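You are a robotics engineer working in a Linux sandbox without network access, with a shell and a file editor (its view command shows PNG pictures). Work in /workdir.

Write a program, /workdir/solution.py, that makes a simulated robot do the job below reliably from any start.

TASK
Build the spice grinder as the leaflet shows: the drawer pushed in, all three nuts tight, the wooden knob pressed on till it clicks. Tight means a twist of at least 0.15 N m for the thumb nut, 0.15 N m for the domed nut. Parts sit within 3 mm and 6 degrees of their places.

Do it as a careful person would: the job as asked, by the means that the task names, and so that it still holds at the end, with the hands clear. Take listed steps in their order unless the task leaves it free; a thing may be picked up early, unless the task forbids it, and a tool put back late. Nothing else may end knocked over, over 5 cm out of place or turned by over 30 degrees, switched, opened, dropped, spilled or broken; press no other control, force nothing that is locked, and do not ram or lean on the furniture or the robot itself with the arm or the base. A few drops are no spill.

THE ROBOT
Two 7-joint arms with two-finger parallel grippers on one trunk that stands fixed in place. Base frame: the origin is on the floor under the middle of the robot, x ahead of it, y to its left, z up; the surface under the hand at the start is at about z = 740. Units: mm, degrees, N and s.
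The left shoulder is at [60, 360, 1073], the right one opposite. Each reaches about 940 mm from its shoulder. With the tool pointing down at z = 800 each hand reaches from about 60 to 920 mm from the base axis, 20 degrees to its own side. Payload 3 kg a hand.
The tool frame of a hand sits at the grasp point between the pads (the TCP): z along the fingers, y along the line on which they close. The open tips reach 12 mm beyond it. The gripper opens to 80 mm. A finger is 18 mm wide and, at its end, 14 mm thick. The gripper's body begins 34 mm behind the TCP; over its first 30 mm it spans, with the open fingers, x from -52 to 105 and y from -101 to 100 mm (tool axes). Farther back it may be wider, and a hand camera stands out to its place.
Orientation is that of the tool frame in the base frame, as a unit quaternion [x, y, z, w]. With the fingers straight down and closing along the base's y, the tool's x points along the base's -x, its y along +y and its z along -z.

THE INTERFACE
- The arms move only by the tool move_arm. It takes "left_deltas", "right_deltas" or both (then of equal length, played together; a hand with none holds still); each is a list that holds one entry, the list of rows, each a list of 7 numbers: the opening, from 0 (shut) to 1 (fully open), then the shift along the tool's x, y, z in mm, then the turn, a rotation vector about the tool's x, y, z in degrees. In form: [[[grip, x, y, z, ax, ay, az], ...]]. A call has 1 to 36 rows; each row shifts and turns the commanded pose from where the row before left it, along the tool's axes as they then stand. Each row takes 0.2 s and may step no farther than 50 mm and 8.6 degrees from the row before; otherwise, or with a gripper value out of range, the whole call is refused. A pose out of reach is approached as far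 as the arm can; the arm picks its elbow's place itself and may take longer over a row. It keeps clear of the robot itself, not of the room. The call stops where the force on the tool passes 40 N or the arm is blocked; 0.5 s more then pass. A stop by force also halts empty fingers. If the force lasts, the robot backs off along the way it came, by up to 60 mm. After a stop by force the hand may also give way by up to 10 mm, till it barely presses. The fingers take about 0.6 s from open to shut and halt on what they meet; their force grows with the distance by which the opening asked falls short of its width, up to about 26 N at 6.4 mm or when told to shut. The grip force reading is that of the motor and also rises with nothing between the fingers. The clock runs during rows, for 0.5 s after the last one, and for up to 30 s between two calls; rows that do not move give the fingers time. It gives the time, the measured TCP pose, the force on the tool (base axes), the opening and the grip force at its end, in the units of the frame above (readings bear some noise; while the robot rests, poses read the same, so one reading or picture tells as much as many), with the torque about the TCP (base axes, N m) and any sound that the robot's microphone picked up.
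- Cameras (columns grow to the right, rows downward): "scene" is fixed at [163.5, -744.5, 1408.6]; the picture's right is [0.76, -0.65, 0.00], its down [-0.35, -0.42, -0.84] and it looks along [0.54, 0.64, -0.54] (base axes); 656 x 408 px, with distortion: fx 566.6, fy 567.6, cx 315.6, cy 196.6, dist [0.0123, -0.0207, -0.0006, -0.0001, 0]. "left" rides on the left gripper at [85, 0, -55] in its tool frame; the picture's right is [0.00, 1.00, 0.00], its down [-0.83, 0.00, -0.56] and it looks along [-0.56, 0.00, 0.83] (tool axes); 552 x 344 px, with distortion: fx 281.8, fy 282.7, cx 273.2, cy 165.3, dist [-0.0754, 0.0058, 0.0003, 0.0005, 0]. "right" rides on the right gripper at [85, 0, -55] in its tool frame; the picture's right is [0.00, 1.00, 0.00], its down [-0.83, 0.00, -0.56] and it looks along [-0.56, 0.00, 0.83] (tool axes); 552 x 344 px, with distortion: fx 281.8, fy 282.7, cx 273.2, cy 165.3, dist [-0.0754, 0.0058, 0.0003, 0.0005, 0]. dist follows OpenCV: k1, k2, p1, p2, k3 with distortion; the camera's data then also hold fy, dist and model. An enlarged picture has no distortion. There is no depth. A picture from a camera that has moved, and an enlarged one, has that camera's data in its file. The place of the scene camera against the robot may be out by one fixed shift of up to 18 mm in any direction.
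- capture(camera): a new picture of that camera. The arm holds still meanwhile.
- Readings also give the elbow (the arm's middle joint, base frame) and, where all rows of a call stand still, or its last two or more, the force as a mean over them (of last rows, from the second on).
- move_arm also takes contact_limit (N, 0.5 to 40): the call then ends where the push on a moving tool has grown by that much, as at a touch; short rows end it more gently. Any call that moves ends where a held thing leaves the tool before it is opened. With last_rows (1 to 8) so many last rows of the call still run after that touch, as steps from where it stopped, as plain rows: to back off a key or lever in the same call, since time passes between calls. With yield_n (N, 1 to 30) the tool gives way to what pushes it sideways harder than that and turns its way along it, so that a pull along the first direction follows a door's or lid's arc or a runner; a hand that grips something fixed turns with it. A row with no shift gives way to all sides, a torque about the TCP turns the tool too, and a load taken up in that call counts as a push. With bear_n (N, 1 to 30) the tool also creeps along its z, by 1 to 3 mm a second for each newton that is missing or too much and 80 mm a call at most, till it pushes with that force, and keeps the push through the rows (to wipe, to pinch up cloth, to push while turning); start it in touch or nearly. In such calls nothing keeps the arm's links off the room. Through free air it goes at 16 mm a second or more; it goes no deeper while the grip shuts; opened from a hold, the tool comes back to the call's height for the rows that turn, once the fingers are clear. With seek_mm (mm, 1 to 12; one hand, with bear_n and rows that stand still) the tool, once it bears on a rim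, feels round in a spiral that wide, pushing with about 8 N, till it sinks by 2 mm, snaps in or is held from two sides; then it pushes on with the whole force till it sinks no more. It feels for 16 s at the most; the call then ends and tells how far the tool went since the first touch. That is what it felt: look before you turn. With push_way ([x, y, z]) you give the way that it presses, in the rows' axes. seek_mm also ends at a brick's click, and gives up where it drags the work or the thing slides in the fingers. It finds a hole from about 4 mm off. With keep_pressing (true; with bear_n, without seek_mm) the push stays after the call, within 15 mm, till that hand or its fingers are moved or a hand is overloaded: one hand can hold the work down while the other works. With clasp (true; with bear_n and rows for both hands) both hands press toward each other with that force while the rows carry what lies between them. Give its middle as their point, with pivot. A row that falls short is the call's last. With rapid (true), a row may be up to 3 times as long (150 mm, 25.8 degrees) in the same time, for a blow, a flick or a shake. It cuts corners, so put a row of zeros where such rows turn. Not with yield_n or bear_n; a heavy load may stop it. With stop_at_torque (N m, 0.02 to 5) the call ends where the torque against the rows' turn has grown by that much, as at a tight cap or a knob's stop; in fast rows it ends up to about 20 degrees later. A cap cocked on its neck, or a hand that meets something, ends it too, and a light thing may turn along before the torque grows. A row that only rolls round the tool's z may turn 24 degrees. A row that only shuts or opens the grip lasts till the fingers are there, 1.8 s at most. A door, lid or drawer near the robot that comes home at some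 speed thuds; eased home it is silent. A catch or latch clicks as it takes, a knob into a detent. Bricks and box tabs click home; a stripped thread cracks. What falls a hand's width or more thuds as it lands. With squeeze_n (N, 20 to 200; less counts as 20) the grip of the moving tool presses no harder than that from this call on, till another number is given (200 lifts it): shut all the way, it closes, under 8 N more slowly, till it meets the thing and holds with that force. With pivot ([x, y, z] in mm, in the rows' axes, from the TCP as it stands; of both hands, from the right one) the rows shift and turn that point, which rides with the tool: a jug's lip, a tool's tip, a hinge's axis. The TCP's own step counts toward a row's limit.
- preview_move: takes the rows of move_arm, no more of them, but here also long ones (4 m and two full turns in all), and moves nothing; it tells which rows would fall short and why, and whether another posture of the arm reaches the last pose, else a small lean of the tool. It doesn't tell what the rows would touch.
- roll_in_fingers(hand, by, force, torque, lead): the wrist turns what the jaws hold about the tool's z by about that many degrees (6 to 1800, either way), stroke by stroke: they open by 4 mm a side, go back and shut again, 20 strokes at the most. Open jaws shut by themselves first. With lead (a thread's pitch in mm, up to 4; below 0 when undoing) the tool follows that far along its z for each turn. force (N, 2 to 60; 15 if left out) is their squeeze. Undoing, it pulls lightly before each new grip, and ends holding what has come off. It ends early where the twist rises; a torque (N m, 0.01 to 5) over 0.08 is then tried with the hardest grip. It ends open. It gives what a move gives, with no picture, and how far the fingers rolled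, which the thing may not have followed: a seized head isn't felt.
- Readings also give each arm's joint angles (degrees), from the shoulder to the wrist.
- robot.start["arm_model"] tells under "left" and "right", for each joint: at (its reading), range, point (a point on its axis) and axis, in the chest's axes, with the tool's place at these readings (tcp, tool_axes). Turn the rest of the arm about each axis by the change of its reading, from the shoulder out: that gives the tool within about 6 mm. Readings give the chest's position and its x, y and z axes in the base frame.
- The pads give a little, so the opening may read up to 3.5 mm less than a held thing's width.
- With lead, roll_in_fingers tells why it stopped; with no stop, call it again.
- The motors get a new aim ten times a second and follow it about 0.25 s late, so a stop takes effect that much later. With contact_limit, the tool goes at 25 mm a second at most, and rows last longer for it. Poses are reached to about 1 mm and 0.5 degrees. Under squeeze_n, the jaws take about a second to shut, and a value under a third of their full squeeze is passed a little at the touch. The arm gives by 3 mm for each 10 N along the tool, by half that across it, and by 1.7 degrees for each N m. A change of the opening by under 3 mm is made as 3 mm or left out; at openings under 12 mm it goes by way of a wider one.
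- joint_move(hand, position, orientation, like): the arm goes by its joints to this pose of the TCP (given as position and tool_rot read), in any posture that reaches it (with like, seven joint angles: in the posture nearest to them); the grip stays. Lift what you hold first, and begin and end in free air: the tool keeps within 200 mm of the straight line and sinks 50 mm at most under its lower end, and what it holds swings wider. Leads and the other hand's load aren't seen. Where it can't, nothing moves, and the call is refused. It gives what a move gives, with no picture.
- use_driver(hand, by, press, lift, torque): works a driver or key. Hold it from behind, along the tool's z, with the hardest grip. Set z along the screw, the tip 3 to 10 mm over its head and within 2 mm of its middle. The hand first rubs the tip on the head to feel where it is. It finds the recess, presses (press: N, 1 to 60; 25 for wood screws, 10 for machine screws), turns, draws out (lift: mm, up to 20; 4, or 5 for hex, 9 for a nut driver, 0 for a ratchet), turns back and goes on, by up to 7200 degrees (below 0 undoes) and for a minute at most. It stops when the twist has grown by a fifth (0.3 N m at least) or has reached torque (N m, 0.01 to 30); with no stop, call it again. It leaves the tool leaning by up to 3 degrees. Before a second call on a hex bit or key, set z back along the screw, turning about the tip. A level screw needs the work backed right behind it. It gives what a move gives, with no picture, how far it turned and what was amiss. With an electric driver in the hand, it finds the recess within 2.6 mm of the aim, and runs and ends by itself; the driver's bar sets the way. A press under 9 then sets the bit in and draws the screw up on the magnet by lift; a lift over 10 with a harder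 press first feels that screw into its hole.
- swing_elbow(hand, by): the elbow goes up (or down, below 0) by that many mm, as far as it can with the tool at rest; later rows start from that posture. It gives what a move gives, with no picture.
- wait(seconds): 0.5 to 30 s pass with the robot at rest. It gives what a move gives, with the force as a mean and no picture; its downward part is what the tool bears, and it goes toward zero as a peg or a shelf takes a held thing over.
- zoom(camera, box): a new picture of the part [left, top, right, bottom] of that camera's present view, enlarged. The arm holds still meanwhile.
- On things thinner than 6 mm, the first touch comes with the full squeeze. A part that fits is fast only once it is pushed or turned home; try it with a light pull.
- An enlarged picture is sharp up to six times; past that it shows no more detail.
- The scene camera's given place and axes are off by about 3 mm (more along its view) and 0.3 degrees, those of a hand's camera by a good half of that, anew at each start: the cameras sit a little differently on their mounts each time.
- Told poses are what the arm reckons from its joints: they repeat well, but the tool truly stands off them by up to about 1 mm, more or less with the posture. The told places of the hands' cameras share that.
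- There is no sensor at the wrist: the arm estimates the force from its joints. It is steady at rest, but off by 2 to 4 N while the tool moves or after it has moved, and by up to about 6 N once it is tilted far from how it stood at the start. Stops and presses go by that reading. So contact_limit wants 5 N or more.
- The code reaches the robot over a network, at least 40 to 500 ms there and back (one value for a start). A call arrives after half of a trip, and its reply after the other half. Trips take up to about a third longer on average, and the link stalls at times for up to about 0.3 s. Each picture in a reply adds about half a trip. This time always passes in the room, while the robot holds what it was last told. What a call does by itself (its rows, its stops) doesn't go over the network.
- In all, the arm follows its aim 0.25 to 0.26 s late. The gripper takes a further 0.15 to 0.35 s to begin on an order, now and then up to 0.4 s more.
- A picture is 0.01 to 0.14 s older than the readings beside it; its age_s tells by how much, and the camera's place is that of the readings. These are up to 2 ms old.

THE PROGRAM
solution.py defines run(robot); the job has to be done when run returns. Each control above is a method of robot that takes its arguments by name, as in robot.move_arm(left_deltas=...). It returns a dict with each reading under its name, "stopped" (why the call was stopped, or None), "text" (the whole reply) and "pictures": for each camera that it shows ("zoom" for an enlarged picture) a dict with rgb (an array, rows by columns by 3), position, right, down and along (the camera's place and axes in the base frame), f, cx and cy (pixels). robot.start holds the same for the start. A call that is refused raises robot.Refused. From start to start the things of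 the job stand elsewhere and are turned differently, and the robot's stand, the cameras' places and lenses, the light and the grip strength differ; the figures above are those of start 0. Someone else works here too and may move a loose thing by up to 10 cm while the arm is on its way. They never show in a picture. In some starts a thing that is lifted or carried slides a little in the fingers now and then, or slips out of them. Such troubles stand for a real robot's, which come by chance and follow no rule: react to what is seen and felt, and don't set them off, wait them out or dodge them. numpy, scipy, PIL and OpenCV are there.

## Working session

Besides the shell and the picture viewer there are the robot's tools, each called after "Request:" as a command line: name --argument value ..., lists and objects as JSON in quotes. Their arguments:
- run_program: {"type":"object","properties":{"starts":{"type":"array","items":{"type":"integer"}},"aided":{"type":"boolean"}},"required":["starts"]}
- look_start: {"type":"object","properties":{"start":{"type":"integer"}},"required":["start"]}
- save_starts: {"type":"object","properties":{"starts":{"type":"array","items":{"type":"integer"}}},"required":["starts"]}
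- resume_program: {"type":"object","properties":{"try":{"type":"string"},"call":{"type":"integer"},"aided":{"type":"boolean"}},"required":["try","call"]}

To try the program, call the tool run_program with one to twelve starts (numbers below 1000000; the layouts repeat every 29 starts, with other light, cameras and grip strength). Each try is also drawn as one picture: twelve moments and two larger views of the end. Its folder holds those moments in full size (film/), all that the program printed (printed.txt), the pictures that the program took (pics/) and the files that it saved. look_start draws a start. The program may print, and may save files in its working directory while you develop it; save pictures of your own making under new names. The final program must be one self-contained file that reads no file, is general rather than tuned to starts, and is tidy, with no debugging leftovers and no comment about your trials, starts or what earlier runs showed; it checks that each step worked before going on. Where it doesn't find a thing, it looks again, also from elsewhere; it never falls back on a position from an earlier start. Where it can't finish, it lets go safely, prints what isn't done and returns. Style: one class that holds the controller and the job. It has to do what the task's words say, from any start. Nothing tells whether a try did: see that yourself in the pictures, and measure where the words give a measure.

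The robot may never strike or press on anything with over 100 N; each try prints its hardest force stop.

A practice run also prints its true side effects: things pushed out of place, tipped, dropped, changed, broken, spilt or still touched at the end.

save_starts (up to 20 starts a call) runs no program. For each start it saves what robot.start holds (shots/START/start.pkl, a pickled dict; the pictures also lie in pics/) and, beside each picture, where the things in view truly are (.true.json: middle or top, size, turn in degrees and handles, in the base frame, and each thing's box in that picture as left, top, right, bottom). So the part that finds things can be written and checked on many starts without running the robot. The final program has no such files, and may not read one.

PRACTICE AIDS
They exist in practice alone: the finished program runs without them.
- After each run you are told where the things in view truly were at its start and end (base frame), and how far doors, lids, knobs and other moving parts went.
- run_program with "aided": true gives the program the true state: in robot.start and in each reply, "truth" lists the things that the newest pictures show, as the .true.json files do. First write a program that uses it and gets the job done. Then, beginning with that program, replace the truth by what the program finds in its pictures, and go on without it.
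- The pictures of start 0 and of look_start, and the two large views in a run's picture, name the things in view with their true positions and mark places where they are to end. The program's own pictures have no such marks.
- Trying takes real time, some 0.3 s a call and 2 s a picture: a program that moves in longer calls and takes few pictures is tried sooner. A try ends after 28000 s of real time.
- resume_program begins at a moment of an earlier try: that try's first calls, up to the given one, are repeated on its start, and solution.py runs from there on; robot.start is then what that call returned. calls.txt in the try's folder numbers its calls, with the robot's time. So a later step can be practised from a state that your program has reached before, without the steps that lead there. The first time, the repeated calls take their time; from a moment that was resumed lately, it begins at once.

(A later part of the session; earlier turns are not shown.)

```bash
cd /workdir && sed -n 400,760p src/70_job.py
```

```text
        return pose is not None

    def seated(self, name, seat, tolerance=2.5):
        error = inv(seat) @ self.fitted[name]
        play = 2 * (name in GUIDES)
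        return max(abs(error[2, 3]), norm(error[:2, 3]) - play, tilt_of(error) / 2) < tolerance

    def leave(self, name, seat, tolerance=2.5):
        """Let go of the part in hand, and see that it stays in its seat."""
        hand = self.load["hand"]
        self.let_go()
        self.fitted[name] = seat
        del self.loose[name]
        if not (self.sighted(hand, name) and self.seated(name, seat, tolerance)):
            self.loose[name] = self.loose["case"] @ self.fitted.pop(name)
            raise RuntimeError(f"the {name} is not seated")
        if name not in ("bridge", "crank"):
            self.fitted[name] = seat

    def fit_part(self, name, above=0.0):
        """Put a part on; one that is to be screwed or pressed home stays some way above its seat."""
        seat = self.take(name)
        self.lower(name, seat, above + 3.5)
        if name == "knob":
            seat = self.seats(name)[0]
        self.leave(name, raised(seat, above), 2.5 + above / 2)

    def fit_drawer(self):
        (hand, way, _), seat = self.make_ready("drawer"), SEATS["drawer"][0]
        self.make_way(hand, *HANDS)
        self.travel(hand, self.loose["case"] @ seat @ shift(0, 20, 150) @ way["grasp"])
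        self.check_case(hand)
        self.pick("drawer", hand, way)
        self.travel(hand, self.loose["case"] @ seat @ shift(0, -122, 10) @ self.load["grasp"], floor=0)
        for side, rise in itertools.product((1, -1), (1.2, 2.4, 0.2)):
            self.check_hold()
            goal = self.loose["case"] @ raised(seat, rise)
            self.insert_drawer(goal, side)
            if (inv(goal) @ self.pose_of("drawer"))[1, 3] > -47:
                self.let_go()
                self.fitted["drawer"] = inv(self.loose["case"]) @ self.loose.pop("drawer")
                return
            self.move(hand, goal @ shift(y=-114) @ self.load["grasp"], step=5)
        raise RuntimeError("the drawer does not go in")

    def insert_drawer(self, goal, side):
        """Put one back corner into the opening, lean it on the wall, and swing the other one in."""
        hand, grasp, corner = self.load["hand"], self.load["grasp"], shift(41.5 * side, 62)
        stops = [goal @ shift(x * side, y, z) @ corner @ turn(z=yaw * side) @ inv(corner) @ grasp
                 for x, y, z, yaw in DRAWER_ENTRY]
        self.settle(hand, stops[0])
        path = [pose for a, b in zip(stops, stops[1:]) for pose in between(a, b, 2)]
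        if self.follow(hand, path, contact_limit=12):
            self.move(hand, goal @ shift(y=-39) @ grasp, step=4, contact_limit=12, yield_n=3)

    def reach_for(self, name, poses, opening, hands=HANDS, twist=0, back=45):
        """Bring the handiest hand before one of some poses given in a fitted part's frame."""
        frame, points, options = levelled(self.pose_of(name)), self.points(name), []
        for hand in hands:
            costs = self.strain(hand, [frame @ pose for pose in poses], opening, points, twist)
            way = norm(self.tool(hand)[:3, 3] - frame[:3, 3]) / 100
            options.append((costs.min() + way, hand, np.argmin(costs)))
        cost, hand, best = min(options)
        if cost == np.inf:
            raise RuntimeError(f"the {name} is out of reach")
        self.make_way(hand, *hands)
        self.opening[hand] = 80.0 if opening == 0 else opening
        self.approach = hand, frame @ poses[best]
        self.travel(hand, frame @ poses[best] @ shift(z=-back), floor=0)
        self.sighted(hand, name)
        pose = levelled(self.pose_of(name)) @ poses[best]
        if norm((pose - frame @ poses[best])[:3, 3]) > 20:
            raise RuntimeError(f"the {name} is not where it was")
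        self.opening[hand] = opening
        return hand, pose

    def close_in(self, hand, pose):
        """Go the last stretch to a pose along the tool, feeling for anything in the way."""
        self.settle(hand, pose @ shift(z=-38))
        if not self.move(hand, pose, step=5, contact_limit=10):
            self.withdraw(hand, 45)
            raise RuntimeError(f"the {hand} hand met something")
        self.settle(hand, pose)

    def push_drawer(self):
        seat, touch = SEATS["drawer"][0], shift(0, -72, 30) @ turn(z=90) @ DOWN
        hand, before = self.reach_for("drawer", [shift(y=-18) @ touch], 0, back=140)
        home = self.loose["case"] @ seat @ touch
        self.move(hand, raised(before, 38))
        self.close_in(hand, before)
        self.move(hand, home @ shift(x=-6), step=3, contact_limit=8)
        self.fitted["drawer"] = seat @ shift(y=min(0, -(inv(home) @ self.tool(hand))[0, 3]))
        self.move(hand, self.tool(hand) @ shift(x=12), step=6)
        self.opening[hand] = 80.0
        self.travel(hand, home @ shift(-40, 0, -140), floor=0)
        if not (self.sighted(hand, "drawer") and self.seated("drawer", seat)):
            raise RuntimeError("the drawer is not home")

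    def touch(self, name, point):
        """Set shut fingers on a point of a fitted part; returns the hand."""
        poses = [shift(*point) @ turn(z=a) @ DOWN @ shift(z=-15) for a in range(0, 360, 15)]
        hand, over = self.reach_for(name, poses, 0)
        self.stay(hand)
        self.move(hand, over @ shift(z=-3), step=10)
        self.settle(hand, over)
        self.move(hand, over @ shift(z=15), step=2, contact_limit=6)
        return hand

    def stand_off(self, hand, name):
        """Lift shut fingers off a part; tells whether it is seen then."""
        self.withdraw(hand, 50)
        self.set_opening(hand, 80)
        return self.sighted(hand, name)

    def press_bridge(self):
        """The bridge may wedge on its posts: bear on its ends in turn, the higher one first."""
        seat, bridge = SEATS["bridge"][0], self.fitted["bridge"]
        for side in np.array([1, -1] * 3) * (1 if bridge[2, 0] > 0 else -1):
            if carry(self.fitted["bridge"], [(-60, 0, 0), (60, 0, 0)])[:, 2].max() < seat[2, 3] + 2:
                break
            hand = self.touch("bridge", (38 * side, 0, 8))
            self.bear_down(hand, [self.tool(hand)] * 6, 12)
            self.stand_off(hand, "bridge")
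        if abs(self.fitted["bridge"][2, 3] - seat[2, 3]) > 2.5:
            raise RuntimeError("the bridge does not come down")
        self.fitted["bridge"] = seat

    def reach_round(self, name, hands=HANDS, twist=0):
        """Put an open hand round a round part that is on the grinder; returns the hand."""
        height, width, _ = ROUND_HOLDS[name]
        poses = [shift(z=height + 2) @ turn(z=a) @ DOWN for a in range(0, 360, 15)]
        hand, grasp = self.reach_for(name, poses, width + 12, hands, twist)
        self.close_in(hand, grasp)
        return hand

    def unwind(self, hand, room):
        """Roll the tool until the arm's last joint has some room to both of its ends."""
        low, high = self.arms[hand]["range"][6]
        for _ in range(3):
            wrist = self.reading[hand + "_joint angles"][6]
            angle = np.clip(wrist, low + room, high - room) - wrist
            if abs(angle) > 10:
                self.move(hand, self.tool(hand) @ turn(z=angle * wrist_sense(self.arms[hand])))

    def roll(self, hand, degrees):
        """Spin a nut down lightly, until the twist rises or it has gone so far."""
        reply = dict(stopped=None)
        while degrees > 60 and not reply["stopped"]:
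            reply = self.call("roll_in_fingers", hand=hand, by=min(degrees, 1800), force=15,
                              torque=0.2, lead=1.0)
            degrees -= max(reply["fingers rolled"], 300)
        self.opening[hand] = self.gap(hand)
        self.unwind(hand, 85)

    def wring(self, hand):
        """Turn a nut with the hardest grip. It is tight once its corners push the jaws apart."""
        middle, opening = self.tool(hand), self.opening[hand]
        for _ in range(4):
            self.move(hand, middle @ turn(z=-45))
            self.set_opening(hand, 0)
            gaps = []
            for angle in range(-37, 46, 9):
                self.move(hand, middle @ turn(z=angle))
                gaps.append(self.gap(hand))
            self.set_opening(hand, opening)
            if np.max(gaps - np.minimum.accumulate(gaps)) > 0.55:
                break
        self.move(hand, middle)
        return np.max(gaps - np.minimum.accumulate(gaps)) > 0.55

    def tighten(self, name, hands=HANDS, turns=None):
        """Turn a nut tight, or just run it down by some turns."""
        hand, tight = self.reach_round(name, hands, twist=50), False
        for _ in range(1 if turns else 4):
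            self.roll(hand, 360 * (turns or 9))
            tight = not turns and self.wring(hand)
            if tight:
                break
        self.withdraw(hand, 45)
        self.fitted[name] = shift(z=SEATS[name][0][2, 3] - self.fitted[name][2, 3]) @ self.fitted[name]
        seen = self.sighted(hand, name)
        if not turns and not (tight and seen and self.seated(name, SEATS[name][0])):
            raise RuntimeError(f"the {name} is not tight")

    def crank_seats(self):
        """Seats in which one hand can hold the crank still while the other turns its nut."""
        case, points, options = self.loose["case"], self.points("crank"), []
        nut = [case @ shift(z=180) @ turn(z=a) @ DOWN for a in range(0, 360, 60)]
        for holder, turner, side in (("left", "right", 1), ("right", "left", -1)):
            yaws = np.arange(100, 171, 10)
            seats = [SEATS["crank"][0] @ turn(z=side * yaw - yaw_of(case)) for yaw in yaws]
            costs = self.strain(holder, [case @ seat @ CRANK_FORK for seat in seats], 30, points)
            costs += self.strain(turner, nut, 36, points).min() + np.abs(yaws - 130) / 10
            options += [(cost, seat) for cost, seat in zip(costs, seats) if cost < np.inf]
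        return [seat for _, seat in sorted(options, key=lambda option: option[0])[:4]]

    def fit_crank(self):
        """Put the crank on the shaft, and twist it until it sinks over the square."""
        seat = self.take("crank")
        hand = self.load["hand"]
        goal = self.lower("crank", seat, 11.5)
        for angles in (range(0, 50, 2), range(48, -50, -2), range(-48, 1, 2)):
            start = self.tool(hand) @ turn(z=-angles[0])
            self.bear_down(hand, [start @ turn(z=angle) for angle in angles], 5)
        if self.pose_of("crank")[2, 3] > goal[2, 3] + 3.5:
            raise RuntimeError("the crank does not sink over the square")
        self.leave("crank", seat, 8)

    def tighten_domed_nut(self):
        """One hand keeps the crank from turning while the other turns the nut."""
        holder = HANDS[int(self.pose_of("crank")[1, 0] < 0)]
        turner, = set(HANDS) - {holder}
        self.stand_by(*HANDS)
        fork = shift(z=SEATS["crank"][0][2, 3] - self.fitted["crank"][2, 3]) @ CRANK_FORK
        self.close_in(*self.reach_for("crank", [fork], 40, [holder]))
        self.set_opening(holder, 20)
        self.tighten("domed nut", [turner])
        self.fitted["crank"] = SEATS["crank"][0] @ turn(z=yaw_of(self.fitted["crank"]))
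        self.stand_by(turner)
        self.set_opening(holder, 40)
        self.withdraw(holder, 60)
        self.stand_by(holder)

    def swing_crank(self, tolerance):
        """By its nut, turn the shaft until the crank points as the leaflet shows.

        The jaws line the nut up with its flats, so later grips keep to those of the first.
        """
        for _ in range(7):
            poses = [shift(z=26) @ turn(z=self.flats + a) @ DOWN for a in range(0, 360, 30)]
            hand, grasp = self.reach_for("crank", poses, 37, twist=min(70, abs(yaw_of(self.fitted["crank"]))))
            angle = np.clip(-yaw_of(self.fitted["crank"]), -70, 70)
            if abs(angle) < tolerance:
                return
            self.close_in(hand, grasp)
            self.set_opening(hand, 0)
            self.move(hand, self.tool(hand) @ turn(z=-angle))
            self.set_opening(hand, 37)
            self.withdraw(hand, 45)
            self.fitted["crank"] = turn(z=angle) @ self.fitted["crank"]
            if not self.sighted(hand, "crank"):
                raise RuntimeError("the crank is not seen")
            self.flats = heading_of(inv(self.pose_of("crank")) @ self.tool(hand))
        if abs(yaw_of(self.fitted["crank"])) > tolerance + 1:
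            raise RuntimeError("the crank does not point the right way")

    def fit_knob(self):
        """Set the knob on its pin, and bear on it with shut fingers until it clicks."""
        if "knob" not in self.fitted:
            self.clicked = False
            self.fit_part("knob", 3)
        hand = self.touch("knob", (0, 0, 37))
        for force in (14, 22, 30):
            if not self.clicked:
                self.bear_down(hand, [self.tool(hand)] * 8, force)
        if not self.clicked:
            self.move(hand, self.tool(hand) @ shift(z=18), step=0.6)
        self.stand_off(hand, "crank")
        seen = self.sighted(hand, "knob")
        if not (seen or self.clicked):
            self.loose["knob"] = self.loose["case"] @ self.fitted.pop("knob")
        if not (seen and self.clicked and self.seated("knob", self.seats("knob")[0], 4)):
            raise RuntimeError("the knob has not clicked on")

    def steps(self):
        step = functools.partial
        first, second = "first thumb nut", "second thumb nut"
        return [
            ("find", self.survey),
            ("case", self.station_case),
            ("drawer", self.fit_drawer),
            ("push", self.push_drawer),
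            *[(name, step(self.fit_part, name)) for name in ("ring", "shaft", "hopper")],
            ("bridge", step(self.fit_part, "bridge", 3)),
            ("seat bridge", self.press_bridge),
            (first, step(self.fit_part, first, 6)),
            ("run down", step(self.tighten, first, turns=5.4)),
            (second, step(self.fit_part, second, 6)),
            ("tighten second", step(self.tighten, second)),
            ("tighten first", step(self.tighten, first)),
            *[(name, step(self.fit_part, name)) for name in ("bushing", "collar")],
            ("crank", self.fit_crank),
            ("domed nut", step(self.fit_part, "domed nut", 6)),
            ("tighten domed", self.tighten_domed_nut),
            ("swing", step(self.swing_crank, 5)),
            ("knob", self.fit_knob),
            ("swing back", step(self.swing_crank, 1)),
        ]

    def clear_hands(self):
        """After trouble: draw both hands back, with what they hold."""
        for hand in sorted(HANDS, key=lambda h: -self.tool(h)[2, 3]):
            if self.carried(hand):
                self.move(hand, raised(self.tool(hand), 10), step=5)
                continue
            if self.tool(hand)[2, 3] < HIGH - 20:
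                self.set_opening(hand, min(80, max(self.gap(hand), self.opening[hand]) + 9))
                self.withdraw(hand, 45)
            self.unwind(hand, 25)
            self.opening[hand] = 80.0
            try:
                self.stand_by(hand)
            except RuntimeError:
                self.escape(hand)

    def free_hands(self):
        """Draw the hands back, and put down what is still in one of them."""
        self.clear_hands()
        if self.load:
            hand, name, grasp = (self.load[key] for key in ("hand", "name", "grasp"))
            places = self.places_aside(name, self.loose["case"])
            if is_round(name) and is_tipped(self.pose_of(name)):
                places += self.places_to_lie(name, self.loose["case"], TILTS[name])
            if not places:
                raise RuntimeError(f"there is no room for the {name}")
            costs = self.strain(hand, [raised(place, 4) @ grasp for place, _ in places],
                                self.gap(hand) + 9, self.points(name)) + [cost for _, cost in places]
            self.put_down(places[np.argmin(costs)][0])

    def recover(self):
        self.free_hands()
        self.survey()
        if self.wanted in self.loose and self.wanted in TILTS:
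            self.review(self.wanted)

    def attempt(self, label, step):
        for tries in range(8):
            try:
                if tries:
                    self.recover()
                step()
                return True
            except Exception as trouble:
                print(f"{label}: {trouble}")
                self.mishaps += [self.approach] if self.approach else []
                self.approach = None
        return False

    def build(self):
        steps = self.steps()
        while steps and self.attempt(*steps[0]):
            del steps[0]
        for finish in (self.free_hands, *(functools.partial(self.stand_by, hand) for hand in HANDS)):
                finish()
        print("Not done: " + ", ".join(label for label, _ in steps) if steps else "The grinder is built.")


def run(robot):
    GrinderBuilder(robot).build()
```

```bash
cd /workdir && cat devhooks.py dv.py e2.py ed.py build.py; cat t40.py
```

```text
import pickle, time, os, traceback, glob
np.set_printoptions(precision=2, suppress=True, linewidth=200)
LOG = open('log.txt', 'w', buffering=1)
VIEWS = []
def log(*a): LOG.write(" ".join(map(str, a)) + "\n")
_print = print
def print(*a):
    _print(*a); log('!!', *a)
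    import sys
    if sys.exc_info()[0] not in (None, RuntimeError): log(traceback.format_exc()[-900:])
def show(P): return 'None' if P is None else f"{P[:3,3].round(2)} y{yaw_of(P):.2f} t{tilt_of(P):.2f}"
_fit = fit_pose; LAST = {}
def fit_pose(*a, **k):
    P, q = _fit(*a, **k); (q > LAST.get('q', -1)) and LAST.update(q=q, P=P); return P, q
_share = colour_share
def colour_share(*a):
    c = _share(*a); LAST['c'] = c; return c
TRUE = {'spice grinder case':'case','grinder drawer':'drawer','grinding ring':'ring','cone shaft':'shaft','copper hopper':'hopper','iron bridge':'bridge','white bushing':'bushing','notched collar':'collar','red crank':'crank','domed nut':'domed nut','wooden knob':'knob','thumb nut':'thumb nut'}
class Dev(GrinderBuilder):
    n = 0; truth = {}; nv = 0; t0 = time.time()
    def call(self, control, **kw):
        r = super().call(control, **kw); self.n += 1
        seen = {}
        if self.trace is not None:
            h = 'left' if 'left_deltas' in kw else 'right'; self.trace.append(f"{r[h+'_finger_gap']}/{r[h+'_wrist_torque'][2]}")
        for t in r.get('truth') or []: seen.setdefault(TRUE.get(t['name']), []).append(t)
        self.truth.update(seen)
        extra = ' | '.join(l[:200] for l in r['text'].split('\n') if not l.startswith(('left_','right_','chest','clock','left joints','right joints','stops so','stopped')))
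        if control not in ('capture', 'zoom'):
            hs = [kw['hand']] if 'hand' in kw else [h for h in HANDS if h + '_deltas' in kw]; h = (hs + ["left"])[0]
            opts = {k: v for k, v in kw.items() if not k.endswith('deltas') and k not in ('hand', 'push_way')}
            if r['stopped'] or extra or opts or VERBOSE:
                log(f"   #{self.n} {r['clock']:.0f}s {h[0]} {opts} p{r[h+'_position']} F{r[h+'_wrist_force']} gap {r[h+'_finger_gap']} {(r['stopped'] or '')[:90]} {extra}")
        return r
    def look(self, hand, around=None):
        v = super().look(hand, around); self.nv += 1; v['n'] = self.n
        pickle.dump(dict({k: x for k, x in v.items() if k != 'rgb'}, png=cv2.imencode('.png', v['rgb'][..., ::-1])[1], poses={n: self.pose_of(n) for n in self.names()}, truth=dict(self.truth), load=self.load, fitted=dict(self.fitted)), open(f'v{self.n:04}.pkl', 'wb'))
        return v
    def measure(self, name, views, *a, **k):
        LAST.clear(); P0 = self.pose_of(name); P = super().measure(name, views, *a, **k)
        if views:
            Q = LAST['P']; T = self.truth.get('thumb nut' if 'thumb' in name else name); s = ''
            if T:
                size = max(x['high'][2] for x in SOLIDS[name][:2] if x['frame'][2,2] > .9) if name not in ('case', 'crank') else 147 if name == 'case' else 25
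                c = carry(Q, (44 * (name == 'crank'), 0, size / 2)); t = min(T, key=lambda t: norm(c - t['centre']))
                s = f"true-err {c - t['centre']} yaw {t['yaw']} tilt {t['tilt']}"
            d = inv(views[0]['tool'])[:3, :3]
            log(f"  see #{views[-1]['n']} {name}: {'OK' if P is not None else 'FAIL'} q{LAST['q']:.2f} c{LAST['c']:.2f} {show(Q)} moved(tool) {d @ (Q - P0)[:3, 3]} {d @ rotation_of(Q @ inv(P0))} {s}")
        return P
    def settle(self, hand, pose):
        n = self.n; super().settle(hand, pose); e = inv(pose) @ self.tool(hand)
        if self.n - n > 4 or VERBOSE: log(f"  settle {self.n - n} calls err {e[:3,3]} {rotation_of(e)}")
    def pick(self, name, hand, way):
        P = self.loose[name] @ way['taken']; h, lean = heading_and_lean(P)
        log(f" pick {name} {hand} at {P[:3,3].round(0)} heading {h:.0f} lean {lean.round(0)}"); super().pick(name, hand, way); log(f"  gap {self.gap(hand)}")
    def put_down(self, goal): log(f" put down {show(goal)}"); super().put_down(goal)
    def slide_case(self, goal): log(f" slide {show(goal)}"); super().slide_case(goal)
    def survey(self):
        v = super().survey(); log(' survey', {n[:6]: (*P[:2, 3].round().tolist(), round(yaw_of(P))) for n, P in self.loose.items()}); return v
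    def sighted(self, hand, name):
        ok = super().sighted(hand, name); log(f"  sighted {name} {ok} {show(self.fitted[name])}"); return ok
    def wring(self, hand):
        self.trace = []; ok = super().wring(hand); log('  wring', ok, *self.trace); self.trace = None; return ok
    trace = None
    def recover(self):
        self.mark('RECOVER'); super().recover(); self.mark('RECOVERED')
    def attempt(self, label, step):
        self.mark(label); return super().attempt(label, step)
    STATE = ('opening', 'camera_fix', 'table_colour', 'loose', 'fitted', 'load', 'arms', 'n', 'lens', 'reading', 'clicked', 'flats', 'mishaps', 'wanted')
    def mark(self, label):
        log(f"== {label} (call {self.n}, {self.reading['clock']:.0f} s, real {time.time() - self.t0:.0f})")
        pickle.dump({k: getattr(self, k, None) for k in self.STATE} | dict(reading={k: v for k, v in self.reading.items() if k not in ('pictures', 'truth')}), open(f'state{self.n:04}.pkl', 'wb'))
    def devrun(self, first=None, last=None, retry=True):
        go = first is None
        for label, step in self.steps():
            go = go or label == first
            if go:
                try:
                    if retry:
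                        if not self.attempt(label, step): return self.audit()
                    else: self.mark(label); step()
                except Exception: log(traceback.format_exc()[-900:]); print('FAILED', label); return
                if label == last: break
        if last is None: self.clear_hands(); self.stand_by(*HANDS)
        self.mark('end'); self.audit()
    def audit(self):
        T = self.call('capture', camera='scene').get('truth') or []
        C = [t for t in T if t['name'] == 'spice grinder case']
        if not C: return
        case = on_table(*C[0]['centre'][:2], C[0]['yaw']); out = []
        for t in T:
            n = TRUE.get(t['name'])
            if n and n != 'case':
                c = carry(inv(case), t['centre']); k = n if n != 'thumb nut' else 'first thumb nut' if c[0] > 0 else 'second thumb nut'
                e = c - carry(SEATS[k][0], (44 * (n == 'crank'), 0, t['size'][2] / 2))
                out.append(f"{n[:5]} {e.round(1).tolist()} t{t['tilt']}" + (f" y{wrap(t['yaw'] - C[0]['yaw']):.0f}" if n in ('crank', 'drawer') else ''))
        log('AUDIT', '; '.join(out))
VERBOSE = False
def resumed(robot, tr, n):
    b = Dev(robot); b.__dict__.update(pickle.load(open(f'/workdir/runs/{tr}/state{n:04}.pkl', 'rb')), reading=dict(b.reading)); return b
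def run(robot):
    Dev(robot).devrun()
import json,glob,os,sys,time,pickle
sys.path.insert(0,'/workdir')
import build
_t=build.text()
if open('/workdir/core.py').read()!=_t: open('/workdir/core.py','w').write(_t)
from core import *
from PIL import Image
np.set_printoptions(precision=2,suppress=True,linewidth=160)
def loadview(path,gap=80):
    d=json.load(open(path[:-4]+'.json'))
    cam=np.eye(4); M=np.array([d['right'],d['down'],d['along']]).T; u,_,vt=np.linalg.svd(M); cam[:3,:3]=u@vt; cam[:3,3]=d['position']
    v=dict(rgb=np.array(Image.open(path).convert('RGB')),camera=cam,fx=d['f'],fy=d.get('fy',d['f']),cx=d['cx'],cy=d['cy'],dist=d.get('dist',[0]*5),path=path)
    v['tool']=cam@inv(MOUNT); v['hands']=placed(finger_solids(gap),v['tool'])
    return v
MOUNT=np.eye(4); MOUNT[:3,:3]=np.array([[0,1,0],[-0.827,0,-0.5623],[-0.5623,0,0.827]]).T; MOUNT[:3,3]=85,0,-55
NAMES={'spice grinder case':'case','grinder drawer':'drawer','grinding ring':'ring','cone shaft':'shaft','copper hopper':'hopper','iron bridge':'bridge','white bushing':'bushing','notched collar':'collar','red crank':'crank','domed nut':'domed nut','wooden knob':'knob','grinder parts rest':'rest','leaflet':'leaflet'}
def truepose(t):
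    tl=t['tilt']; c=t['centre']
    if t['name']=='red crank' and tl: R=turn(z=t['yaw'])@turn(y=tl)
    elif t['name']=='wooden knob' and tl>45: R=turn(z=t['yaw']-180)@turn(y=tl)
    else: R=turn(z=t['yaw'])
    P=shift(*c)@R@shift(z=-t['size'][2]/2)
    if tl==0 and t['foot_top_z'][0] in (740,750): P[2,3]=t['foot_top_z'][0]
    return P@shift(-44) if t['name']=='red crank' else P
def truth(start):
    f=glob.glob(f'/workdir/runs/01[23]_start{start}/truth.json')[0]; T=json.load(open(f)); out={}
    for n,l in T.items():
        if n=='thumb nut':
            for k,t in zip(('first','second'),l): out[k+' thumb nut']=truepose(t)
        else: out[NAMES[n]]=truepose(l[0])
    return out
def survey(start):
    d=glob.glob(f'/workdir/runs/01[23]_start{start}')[0]
    return [loadview(f) for f in sorted(glob.glob(d+'/pics/*.png')) if '/000_' not in f]
def draw(view,solids,others=(),scale=2,img=None,col=(255,0,255)):
    if img is None: img=cv2.resize(view['rgb'],None,fx=scale,fy=scale,interpolation=cv2.INTER_CUBIC)
    p,t,w=visible_edges(solids,view,list(others))
    for (u,v),k in zip(project(view,p)[0],w):
        cv2.circle(img,(int(round(((u+.5)*scale-.5)*4)),int(round(((v+.5)*scale-.5)*4))),4,col if k==1 else (0,255,255),-1,shift=2)
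    return img
def sheet(imgs,out='/workdir/m1.png',cols=3):
    h=max(i.shape[0] for i in imgs); w=max(i.shape[1] for i in imgs); rows=(len(imgs)+cols-1)//cols
    M=np.zeros((h*rows,w*cols,3),np.uint8)
    for k,i in enumerate(imgs): M[k//cols*h:k//cols*h+i.shape[0],k%cols*w:k%cols*w+i.shape[1]]=i
    Image.fromarray(M).save(out)
def centred(name,pose,place):
    points=carry(pose,cloud(name))[:,:2]
    return shift(*place[:2]-(points.min(axis=0)+points.max(axis=0))/2)@pose
def show(P): return f"{P[:3,3].round(2)} yaw {yaw_of(P):.2f} tilt {tilt_of(P):.2f}"
def calibrated(start):
    V=survey(start)
    for h in (0,1):
        P,q=fit_pose(OPEN_PADS,np.eye(4),[dict(v,camera=MOUNT,hands=[]) for v in V[h::2]],[],(3,3,3,.01,.01,.01),9)
        for v in V[h::2]: v['camera']=v['tool']@inv(P)@MOUNT; v['hand']=HANDS[h]
    return V
def ready(start):
    V=calibrated(start)
    for h in (0,1):
        t=table_colour(V[h::2])
        for v in V[h::2]: v['table']=t
    return V
def offline(run,n,start=1):
    st=pickle.load(open(f'/workdir/shots/{start}/start.pkl','rb'))
    class R: pass
    r=R(); r.start=st
    b=GrinderBuilder(r); b.__dict__.update(pickle.load(open(glob.glob(f'/workdir/runs/{run}*/state{n:04}.pkl')[0],'rb'))); return b
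def true_state(b,name):
    b.stand_by(*HANDS)
    T=b.call('capture',camera='scene').get('truth') or []
    T=[t for t in T if TRUE.get(t['name'])==('thumb nut' if 'thumb' in name else name)]
    if not T or name not in b.loose: return 'unseen'
    c=carry(b.loose[name],cloud(name)).mean(axis=0); t=min(T,key=lambda t:norm(c[:2]-t['centre'][:2]))
    return f"{t['centre']} tilt {t['tilt']}"
def topple(b,name,rng):
    P=b.loose[name]; tilt=tilt_of(P); opts=[]
    for _,o in b.takers(name,holds(name,P,'move')): opts+=o
    rng.shuffle(opts); spots=b.free_places(name,b.loose['case'],True)[:12]
    best=None
    for cost,hand,way in opts[:60]:
        spot=spots[rng.integers(len(spots))][0][0]; c=[]
        for h in range(0,360,45):
            for lean in (-50,-35,-20,20,35,50):
                tool=shift(*spot[:3,3])@turn(z=h)@DOWN@turn(y=lean); part=tool@inv(way['grasp'])
                low=min(carry(part,cloud(name))[:,2].min()-TABLE_Z-rng.uniform(5,25),lowest(PALM,[tool])[0]-12,lowest(finger_solids(0),[tool])[0]-4)
                c.append(raised(tool,-low))
        s=b.strain(hand,c,way['width']+9,b.points(name))
        for t,k in zip(c,s):
            sc=tilt_of(t@inv(way['grasp']))-k-cost+rng.normal()*5
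            if k<np.inf and (best is None or sc>best[0]): best=sc,hand,way,t
    if best is None: return
    _,hand,way,t=best
    b.pick(name,hand,way); b.travel(hand,t,floor=0); log('  toppling from',round(tilt),'at',round(tilt_of(b.pose_of(name))))
    b.let_go(); del b.loose[name]; b.wanted=None; b.recover()
    log('RESULT toppled',name,'seen',show(b.loose[name]),'true',true_state(b,name))
def run(robot):
    b=Dev(robot); rng=np.random.default_rng(int(abs(robot.start['left_position'][0])*10))
    for s in b.steps()[:2]: b.attempt(*s)
    for name in rng.permutation(NAMES_)[:COUNT]:
        name=str(name)
        try:
            for _ in range(rng.integers(1,3)): topple(b,name,rng)
        except Exception as e:
            log('RESULT topple trouble',name,e)
            try: b.recover()
            except Exception as e: log('RESULT lost',e); return
        n=b.n; ok=b.attempt('right '+name,lambda:b.make_ready(name))
        log('RESULT righted',name,ok,b.n-n,'calls',true_state(b,name))
        if not ok: return
NAMES_=['ring','shaft','hopper','first thumb nut','bushing','domed nut','knob','second thumb nut']; COUNT=5
class F:
    def __init__(s,name): import glob; s.p=glob.glob(f'/workdir/src/{name}*')[0] if name[0].isdigit() else name; s.s=open(s.p).read()
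    def rep(s,a,b):
        assert s.s.count(a)>=1,('missing',a); s.s=s.s.replace(a,b); s.save(); return s
    def cut(s,a,b,new):
        i=s.s.index(a); j=s.s.index(b,i+1) if b else len(s.s); s.s=s.s[:i]+new+s.s[j:]; s.save(); return s
    def save(s): open(s.p,'w').write(s.s)
import glob,sys
def text(dev=False):
    s='\n'.join(open(f).read().rstrip('\n')+'\n' for f in sorted(glob.glob('/workdir/src/*.py')))
    return s
if __name__=='__main__':
    s=text()
    open('/workdir/core.py','w').write(s)
    extra=''.join('\n\n'+open(f).read() for f in sys.argv[1:] if f!='core')
    if sys.argv[1:]!=['core']: open('/workdir/solution.py','w').write(s+extra)
from t38 import *
for r,n,name,t,V in itertools.chain(*[pairs(a) for a in sys.argv[1:]]):
    v=V[1]; b=GrinderBuilder.__new__(GrinderBuilder); b.loose=dict(v['poses']); b.fitted={}; b.load=None
    T=min(v['truth']['thumb nut' if 'thumb' in name else name],key=lambda t:norm(v['poses'][name][:2,3]-t['centre'][:2])); t0=time.time()
    p=carry(b.loose[name],cloud(name)); mid=(p.min(0)+p.max(0))/2
    P=b.likeliest_lie(name,V,mid); t1=tilt_of(P)
    for spread in ((3, 3, 1, 1, 1, 4), (1, 1, 2, 5, 5, 2)): P=fit_pose(SOLIDS[name],P,V,b.solids(name),spread,8)[0]
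    b.loose[name]=P=grounded(name,P); p=carry(P,cloud(name))
    print(r,n,name,'true',t,f'seen {t1:.0f} {tilt_of(P):.1f} yaw {np.degrees(np.arctan2(P[1,2],P[0,2])):.0f}',((p.min(0)+p.max(0))/2-T['centre']).round(),[round(fit_pose(SOLIDS[name],P,[w],b.solids(name),(2,2,1,1,1,2),6)[1],2) for w in V],f'{time.time()-t0:.1f}s',flush=True)
```

```bash
cd /workdir && cat src/20_parts.py src/25_holds.py; grep -n "#17[0-9]\|#18[0-9]\|RESULT\|^!!" runs/044_start1/log.txt | head -40
```

```text
# ---------------------------------------------------------------- the parts

THROW = 89.0  # from the shaft to the pin of the crank
POST = [(3, 82), (3, 131), (2.85, 131), (2.85, 146), (2.0, 147)]
THUMB_NUT = [turned("brass", [(7.5, 0), (7.5, 4.8), (11.8, 4.8), (11.8, 14)], [bore(3.2, 0, 14)])]

SOLIDS = {
    "case": [
        block("black", 74, 66, (2, 14)),
        block("dark wood", 62, 58, (14, 72),
              [block(None, 42.3, (-58, 46), (14, 56.5)), bore(21.3, 70, 72)]),
        block("dark wood", 72, 62, (72, 82), [bore(21.3, 72, 82)]),
        turned("steel", POST, frame=shift(60)),
        turned("steel", POST, frame=shift(-60)),
    ],
    "drawer": [
        block("pale wood", 41.5, (-36, 62), (0, 38), [block(None, 36, (-36, 57), (4, 38))]),
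        block("dark wood", 45, (-44, -36), (0, 45)),
        turned("brass", [(4, 44), (4, 53), (8.7, 53), (8.7, 60), (6, 63.5)],
               frame=shift(z=22) @ turn(x=90)),
    ],
    "ring": [
        turned("black", [(19.5, 0), (20, 0.5), (20, 11), (25.25, 11), (26, 11.75), (26, 21.5)],
               [turned(None, [(13.25, 0), (13.25, 11.25), (17.7, 21.5)])]),
    ],
    "shaft": [
        turned("steel", [(12.5, 0), (12.5, 11.5), (5.88, 31.5), (5.88, 80), (4.8, 80), (4.8, 88),
                         (2.85, 89), (2.85, 102), (2.0, 103)]),
    ],
    "hopper": [
        turned("copper", [(30.75, 0), (30.75, 10.75), (48, 42.5)],
               [turned(None, [(26, 0), (26, 11.5), (44.25, 42.5)])]),
    ],
    "bridge": [
        block("black", 70, 14, (0, 8), [bore(9.5, 0, 8), bore(3.5, 0, 8, 60), bore(3.5, 0, 8, -60)]),
    ],
    "first thumb nut": THUMB_NUT,
    "second thumb nut": THUMB_NUT,
    "bushing": [
        turned("grey", [(8.5, 0), (9, 0.5), (9, 6), (13, 6), (13, 14.5), (12.5, 15)],
               [turned(None, [(6.2, 0), (6.2, 14.5), (6.7, 15)])]),
    ],
    "collar": [
        turned("grey", [(19.9, 0), (19.9, 8.2), (19.4, 9)], [turned(None, [(6.2, 0), (6.2, 8), (7.2, 9)])]),
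    ],
    "crank": [
        block("red", 12, 11.1, (0, 8.8), [block(None, 4.45, 4.45, (0, 8.8))]),
        block("red", (11.5, 99.2), 8, (0, 8.25)),
        turned("steel", [(4, 8.25), (4, 23.7), (3, 24.7)], frame=shift(THROW)),
    ],
    "domed nut": [
        turned("black", [(8, 0), (8, 4.5), (13, 4.5), (13, 14), (10.3, 17.3), (4, 18.8)], [bore(3.2, 0, 14)]),
    ],
    "knob": [turned("pale wood", [(11, 0), (11, 15.8), (15, 22.5), (15, 30.8), (9.1, 37)])],
    "rest": [
        block("pale wood", (31, 42), 52, (0, 10)),
        block("pale wood", (-42, -31), 52, (0, 10)),
        block("pale wood", 31, 7, (0, 4)),
    ],
    "leaflet": [block("paper", 210, (0, 2), (0, 305), frame=shift(y=-96) @ turn(x=-30))],
}


def finger_solids(gap):
    fingers = []
    for frame in (shift(y=gap / 2), turn(z=180) @ shift(y=gap / 2)):
        fingers += [block(None, 9, (0, 14), (-9, 12), frame=frame),
                    block(None, 10, (0, 20), (-18, -9), frame=frame),
                    block(None, 11, (0, 27), (-34, -18), frame=frame)]
    return fingers


PALM = [
    block(None, 19, 101, (-55, -34)),
    block(None, 30, 101, (-103, -55)),
    block(None, (-52, -26), 20, (-83, -47)),
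    block(None, (70, 110), 15, (-88, -49)),
    block(None, (30, 72), 10, (-105, -62)),
    block(None, 22, (0, 95), (-150, -103)),
    turned(None, [(50, -270), (50, -103)]),
]

# The outline of an open finger's pad, as the hand's camera sees it.
PAD_OUTLINE = np.array([
    [(8.2, 54.0, 10.5), (8.2, 39.9, 10.0)], [(8.2, 49.8, 9.7), (8.2, 49.9, -4.3)],
    [(8.2, 55.0, 9.8), (8.2, 55.1, -4.4)], [(7.2, 48.9, -4.9), (-8.8, 48.9, -4.8)],
    [(-9.8, 48.8, -4.8), (-9.8, 41.2, -4.6)], [(-9.8, 40.7, -3.7), (-9.8, 40.7, 1.6)]])
OPEN_PADS = [wire(np.vstack([PAD_OUTLINE, PAD_OUTLINE * (1, -1, 1)]))]
# In the case's frame: where each part belongs, and the height at which its underside
# first meets what it goes on.
SEATS = {
    "drawer": (shift(0, -22.3, 14.5), None),
    "ring": (shift(z=70.5), 82),
    "shaft": (shift(z=70), 93),
    "hopper": (shift(z=82), 93),
    "bridge": (shift(z=124), 147),
    "first thumb nut": (shift(60, 0, 132), 147),
    "second thumb nut": (shift(-60, 0, 132), 147),
    "bushing": (shift(z=126), 173),
    "collar": (shift(z=141), 173),
    "crank": (shift(z=150), 173),
    "domed nut": (shift(z=160), 173),
    "knob": (shift(THROW, 0, 158), 174),
}
# The parts that go on another part than the case, and the point on it to aim for.
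GUIDES = {
    "bushing": ("shaft", (0, 0, 90)), "collar": ("shaft", (0, 0, 90)),
    "crank": ("shaft", (0, 0, 90)), "domed nut": ("shaft", (0, 0, 100)),
    "knob": ("crank", (THROW, 0, 24.7)),
}

# Round parts: the height of the grasp point on the axis, the width there, and the
# height of the middle of the band that is gripped.
ROUND_HOLDS = {
    "ring": (25.5, 51.5, 16.5), "shaft": (75, 11, 55), "first thumb nut": (15, 23, 9.4),
    "second thumb nut": (15, 23, 9.4), "bushing": (20, 25.5, 10.5), "collar": (14, 39, 4.5),
    "domed nut": (15, 24.5, 9.2), "knob": (29, 29, 26.5),
}
# The tilts at which round parts come to rest on the table, the usual one first, each with
# how much further over a part may be let go and still settle there.
NUT_TILTS = {0: 22, 48: 14, 90: 15, 180: 0}
TILTS = {
    "ring": {0: 30, 63: 39, 90: 0, 180: 0}, "shaft": {0: 8, 96: 0}, "hopper": {0: 30, 68: 32, 180: 0},
    "first thumb nut": NUT_TILTS, "second thumb nut": NUT_TILTS,
    "bushing": {0: 22, 56: 12, 90: 13, 180: 0}, "collar": {0: 40, 90: 0},
    "domed nut": {0: 20, 42: 16, 84: 14, 180: 0}, "knob": {80: 30, 0: 12, 133: 0, 180: 0},
}
# Parts that line up with jaws which come rolled to one side: the greatest roll, the depth
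# along the fingers that it turns about, and by how much each degree lifts and widens the hold.
ROLLS = {
    "case": (24, 0, -0.4, 0.17), "drawer": (12, 4, 0, 0),
    "bridge": (12, 12, -0.03, 0), "crank": (6, 12, 0.4, 0),
}


def is_tipped(pose):
    return tilt_of(pose) > 30


def is_round(name):
    return name in TILTS


def basic_holds(name):
    """Grasps in a part's frame, as (tool pose, width, whether it serves for fitting)."""
    around, both_ways = range(0, 360, 15), (0, 180)
    if name in ROUND_HOLDS:
        height, width, _ = ROUND_HOLDS[name]
        return [(shift(z=height) @ turn(z=a) @ DOWN, width, True) for a in around]
    if name == "hopper":
        return [(turn(z=a) @ shift(0, 42.8, 36.5) @ turn(x=-30.5) @ turn(z=b) @ DOWN, 3.6, True)
                for a in around for b in both_ways]
    if name == "case":
        return [(shift(0, y, 83.3) @ turn(z=a) @ DOWN, 42.8, True)
                for y in (-40.7, 40.7) for a in both_ways]
    if name == "drawer":
        sides = [(shift(x, y, 36) @ turn(z=a) @ DOWN, 5, (y, a) == (-22, 90))
                 for x in (-38.8, 38.8) for y in (-22, 40) for a in (90, -90)]
        ends = [(shift(0, y, z) @ turn(z=a) @ DOWN, width, False)
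                for y, z, width in ((-40, 46, 8), (59.5, 36, 5)) for a in both_ways]
        return sides + ends
    if name == "bridge":
        return [(shift(x, 0, 14.3) @ turn(z=a) @ DOWN, 27.5, abs(x) == 29)
                for x in (-29, 29, 0, -56, 56) for a in both_ways]
    arm = [(shift(x, 0, 13.7) @ turn(z=a) @ DOWN, 15.5 if x else 22, x == 0)
           for x in (0, 24, 46, 68) for a in both_ways]
    return arm + [(shift(THROW, 0, 25) @ turn(z=a) @ DOWN, 8.4, False) for a in around[::2]]


def holds(name, pose, purpose):
    """The ways to take a part as it lies, in order to "fit", "move" or merely "fetch" it."""
    tipped, ways = is_tipped(pose), []
    if tipped and is_round(name) and purpose != "fit":
        spin = np.degrees(np.arctan2(-pose[2, 1], -pose[2, 0]))
        across = holds_across(name, round(tilt_of(pose)), round(pose[2, 3], 1), purpose == "move")
        ways += [dict(way, taken=turn(z=spin) @ way["taken"]) for way in across]
    if purpose != "fetch" and not (tipped and (purpose == "fit" or name in ROUND_HOLDS)):
        lie = turn(z=-yaw_of(pose)) @ shift(*-pose[:2, 3]) @ pose if tilt_of(pose) > 3 else on_table(0, 0)
        ways += holds_as_it_lies(name, tuple(lie.round(4).flat), purpose == "fit")
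    return ways


def fits_round(name, grasp, opening):
    """Whether an open hand has room for a part."""
    return min(clearances(PALM, [grasp], cloud(name)) - 3,
               clearances(finger_solids(opening), [grasp], cloud(name))) > 0


@functools.cache
def holds_as_it_lies(name, lie, for_fitting):
    """The basic holds, and ones that lean away from them to reach farther."""
    pose, tips = np.reshape(lie, (4, 4)), finger_solids(0)
    tipped = is_tipped(pose)
    pitches = (0,) if for_fitting else range(-50, 51, 10)
    limit, pivot, lift, widening = (0, 0, 0, 0) if for_fitting or is_round(name) else ROLLS[name]
    found = []
    for (basic, width, fits), pitch, roll in itertools.product(
            basic_holds(name), pitches, range(-limit, limit + 1, 6)):
        grasp, width = basic @ turn(y=pitch), width + widening * abs(roll)
        opening = min(80, width + (9 if name == "case" else 17))
        if for_fitting and not fits or tipped and (pose @ grasp)[2, 2] > -0.6:
            continue
        upright, leaning = lowest(tips, [pose @ basic, pose @ grasp])
        grasp = inv(pose) @ raised(pose @ grasp, max(0, (1.8 if tipped else upright) - leaning))
        taken = raised(grasp, lift * abs(roll)) @ shift(z=pivot) @ turn(x=roll) @ shift(z=-pivot)
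        if fits_round(name, taken, opening):
            found.append(dict(grasp=grasp, taken=taken, width=width, opening=opening,
                              least=max(width - 4, width / 2),
                              cost=abs(pitch) / 5 + abs(roll) + 4 * (not fits)))
    return found


@functools.cache
def holds_across(name, tilt, height, square):
    """Holds on a round part that is tipped about its y.

    Square ones span a diameter, and can stand the part up by leaning the other way. In any
    other the part may shift as the jaws shut, so those serve only to bring it nearer.
    """
    pose, found = shift(z=height) @ turn(y=tilt), []
    band = shift(*carry(pose, (0, 0, ROUND_HOLDS[name][2] if name in ROUND_HOLDS else 1)))
    headings = (0, 180) if square else range(0, 360, 30)
    for heading, lean in itertools.product(headings, range(-50, 51, 10)):
        tool = band @ turn(z=heading) @ DOWN @ turn(y=lean) @ shift(z=-4)
        grasp = inv(pose) @ raised(tool, max(0, 1.8 - lowest(finger_solids(0), [tool])[0]))
        x, y, z = carry(inv(grasp), cloud(name)).T
        span = y[(np.abs(x) < 9) & (z < 12)]
        grasp, width = grasp @ shift(y=(span.min() + span.max()) / 2), round(np.ptp(span)) - 0.5
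        if width < 66 and fits_round(name, grasp, min(80, width + 17)):
            found += [dict(grasp=grasp, taken=turn(z=spin) @ grasp, width=width, opening=min(80, width + 17),
                           least=width - 4 if square else 6, cost=abs(lean) / 5)
                      for spin in (range(0, 360, 30) if tilt > 173 and square else (0,))]
    return found


def better_tilts(name, pose):
    """Tilts at which to let go of a part, so that it settles more nearly upright than it lies."""
    return {rest + share * leeway for rest, leeway in TILTS[name].items() for share in (0, 0.5, 1)
            if rest < tilt_of(pose) - 20}


def settled(name, pose):
    """How a part that is let go in a pose, tipped about its y, comes to lie."""
    if not is_round(name) or tilt_of(pose) < 1:
        return pose
    rest = max(tilt for tilt in TILTS[name] if tilt < tilt_of(pose) + 8)
    lie = pose @ turn(y=rest - tilt_of(pose))
    return raised(lie, TABLE_Z - carry(lie, cloud(name))[:, 2].min() if rest else TABLE_Z - lie[2, 3])


def resting(name, tilt):
    """The pose of a round part that lies with its middle over the origin, tipped by tilt."""
    x, _, z = carry(turn(y=tilt), cloud(name)).T
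    return shift(-(x.min() + x.max()) / 2, 0, -z.min()) @ turn(y=tilt) if tilt else np.eye(4)


def grounded(name, pose):
    """A measured pose made level, and set on the table, where it nearly is so."""
    pose = levelled(pose) if tilt_of(pose) < 3 else pose
    bottom = carry(pose, cloud(name))[:, 2].min() if tilt_of(pose) > 1 else pose[2, 3]
    return raised(pose, TABLE_Z - bottom) if bottom < TABLE_Z + 3.5 else pose


def lies(name):
    """The ways in which a thing may lie at the origin, the usual first, each with its turns."""
    if name == "leaflet":
        return [(np.eye(4), range(-114, -65, 3))]
    if is_round(name):
        step = 8 if name == "shaft" else 20
        return [(resting(name, tilt), range(0, 360 if tilt % 180 else 1, step)) for tilt in TILTS[name]]
    heights = (10, 0) if name == "bridge" else (0,)
    return [(shift(z=z), range(0, 180 if name in ("bridge", "rest") else 360, 8)) for z in heights]


@functools.cache
def cloud(name):
    """Points all over a part, to keep clear of."""
    spacing = {"leaflet": 10, "case": 6, "drawer": 5}.get(name, 3.5)
    return np.vstack([surface_points(solid, spacing) for solid in SOLIDS[name]])

25:RESULT topple trouble bushing there is no free path for the left hand
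38:RESULT righted bushing True 20 calls [661.0, 320.0, 747.0] tilt 0
49:RESULT toppled first thumb nut seen [ 712.2  -428.13  751.73] y-137.06 t89.19 true [707.0, -433.0, 751.0] tilt 90
57:  see #179 first thumb nut: OK q0.69 c0.72 [ 744.27 -435.06  739.6 ] y-0.12 t0.38 moved(tool) [ 0.99 -0.18  0.4 ] [-0.3  -0.24  0.  ] true-err [ 1.22  0.95 -0.4 ] yaw -112.0 tilt 180
60:RESULT toppled first thumb nut seen [ 744.91 -435.83  740.  ] y-0.12 t0.00 true [743.0, -436.0, 747.0] tilt 180
62:RESULT righted first thumb nut True 0 calls [743.0, -436.0, 747.0] tilt 180
64:  see #188 ring: OK q0.86 c0.59 [475.05   0.34 740.54] y-0.00 t0.09 moved(tool) [ 1.08 -0.28  0.44] [-0.01  0.09 -0.01] true-err [1.04 0.35 0.29] yaw 90.0 tilt 0
73:RESULT toppled ring seen [437.72  54.57 740.  ] y-0.00 t0.00 true [438.0, 54.0, 751.0] tilt 0
75:RESULT righted ring True 0 calls [438.0, 54.0, 751.0] tilt 0
86:RESULT toppled hopper seen [512.28 368.59 740.  ] y0.23 t0.00 true [512.0, 368.0, 761.0] tilt 0
88:RESULT righted hopper True 0 calls [512.0, 368.0, 761.0] tilt 0
99:RESULT toppled shaft seen [ 476.   -418.46  755.11] y133.76 t96.66 true [441.0, -382.0, 749.0] tilt 96
109:RESULT righted shaft True 18 calls [479.0, -380.0, 791.0] tilt 0
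```

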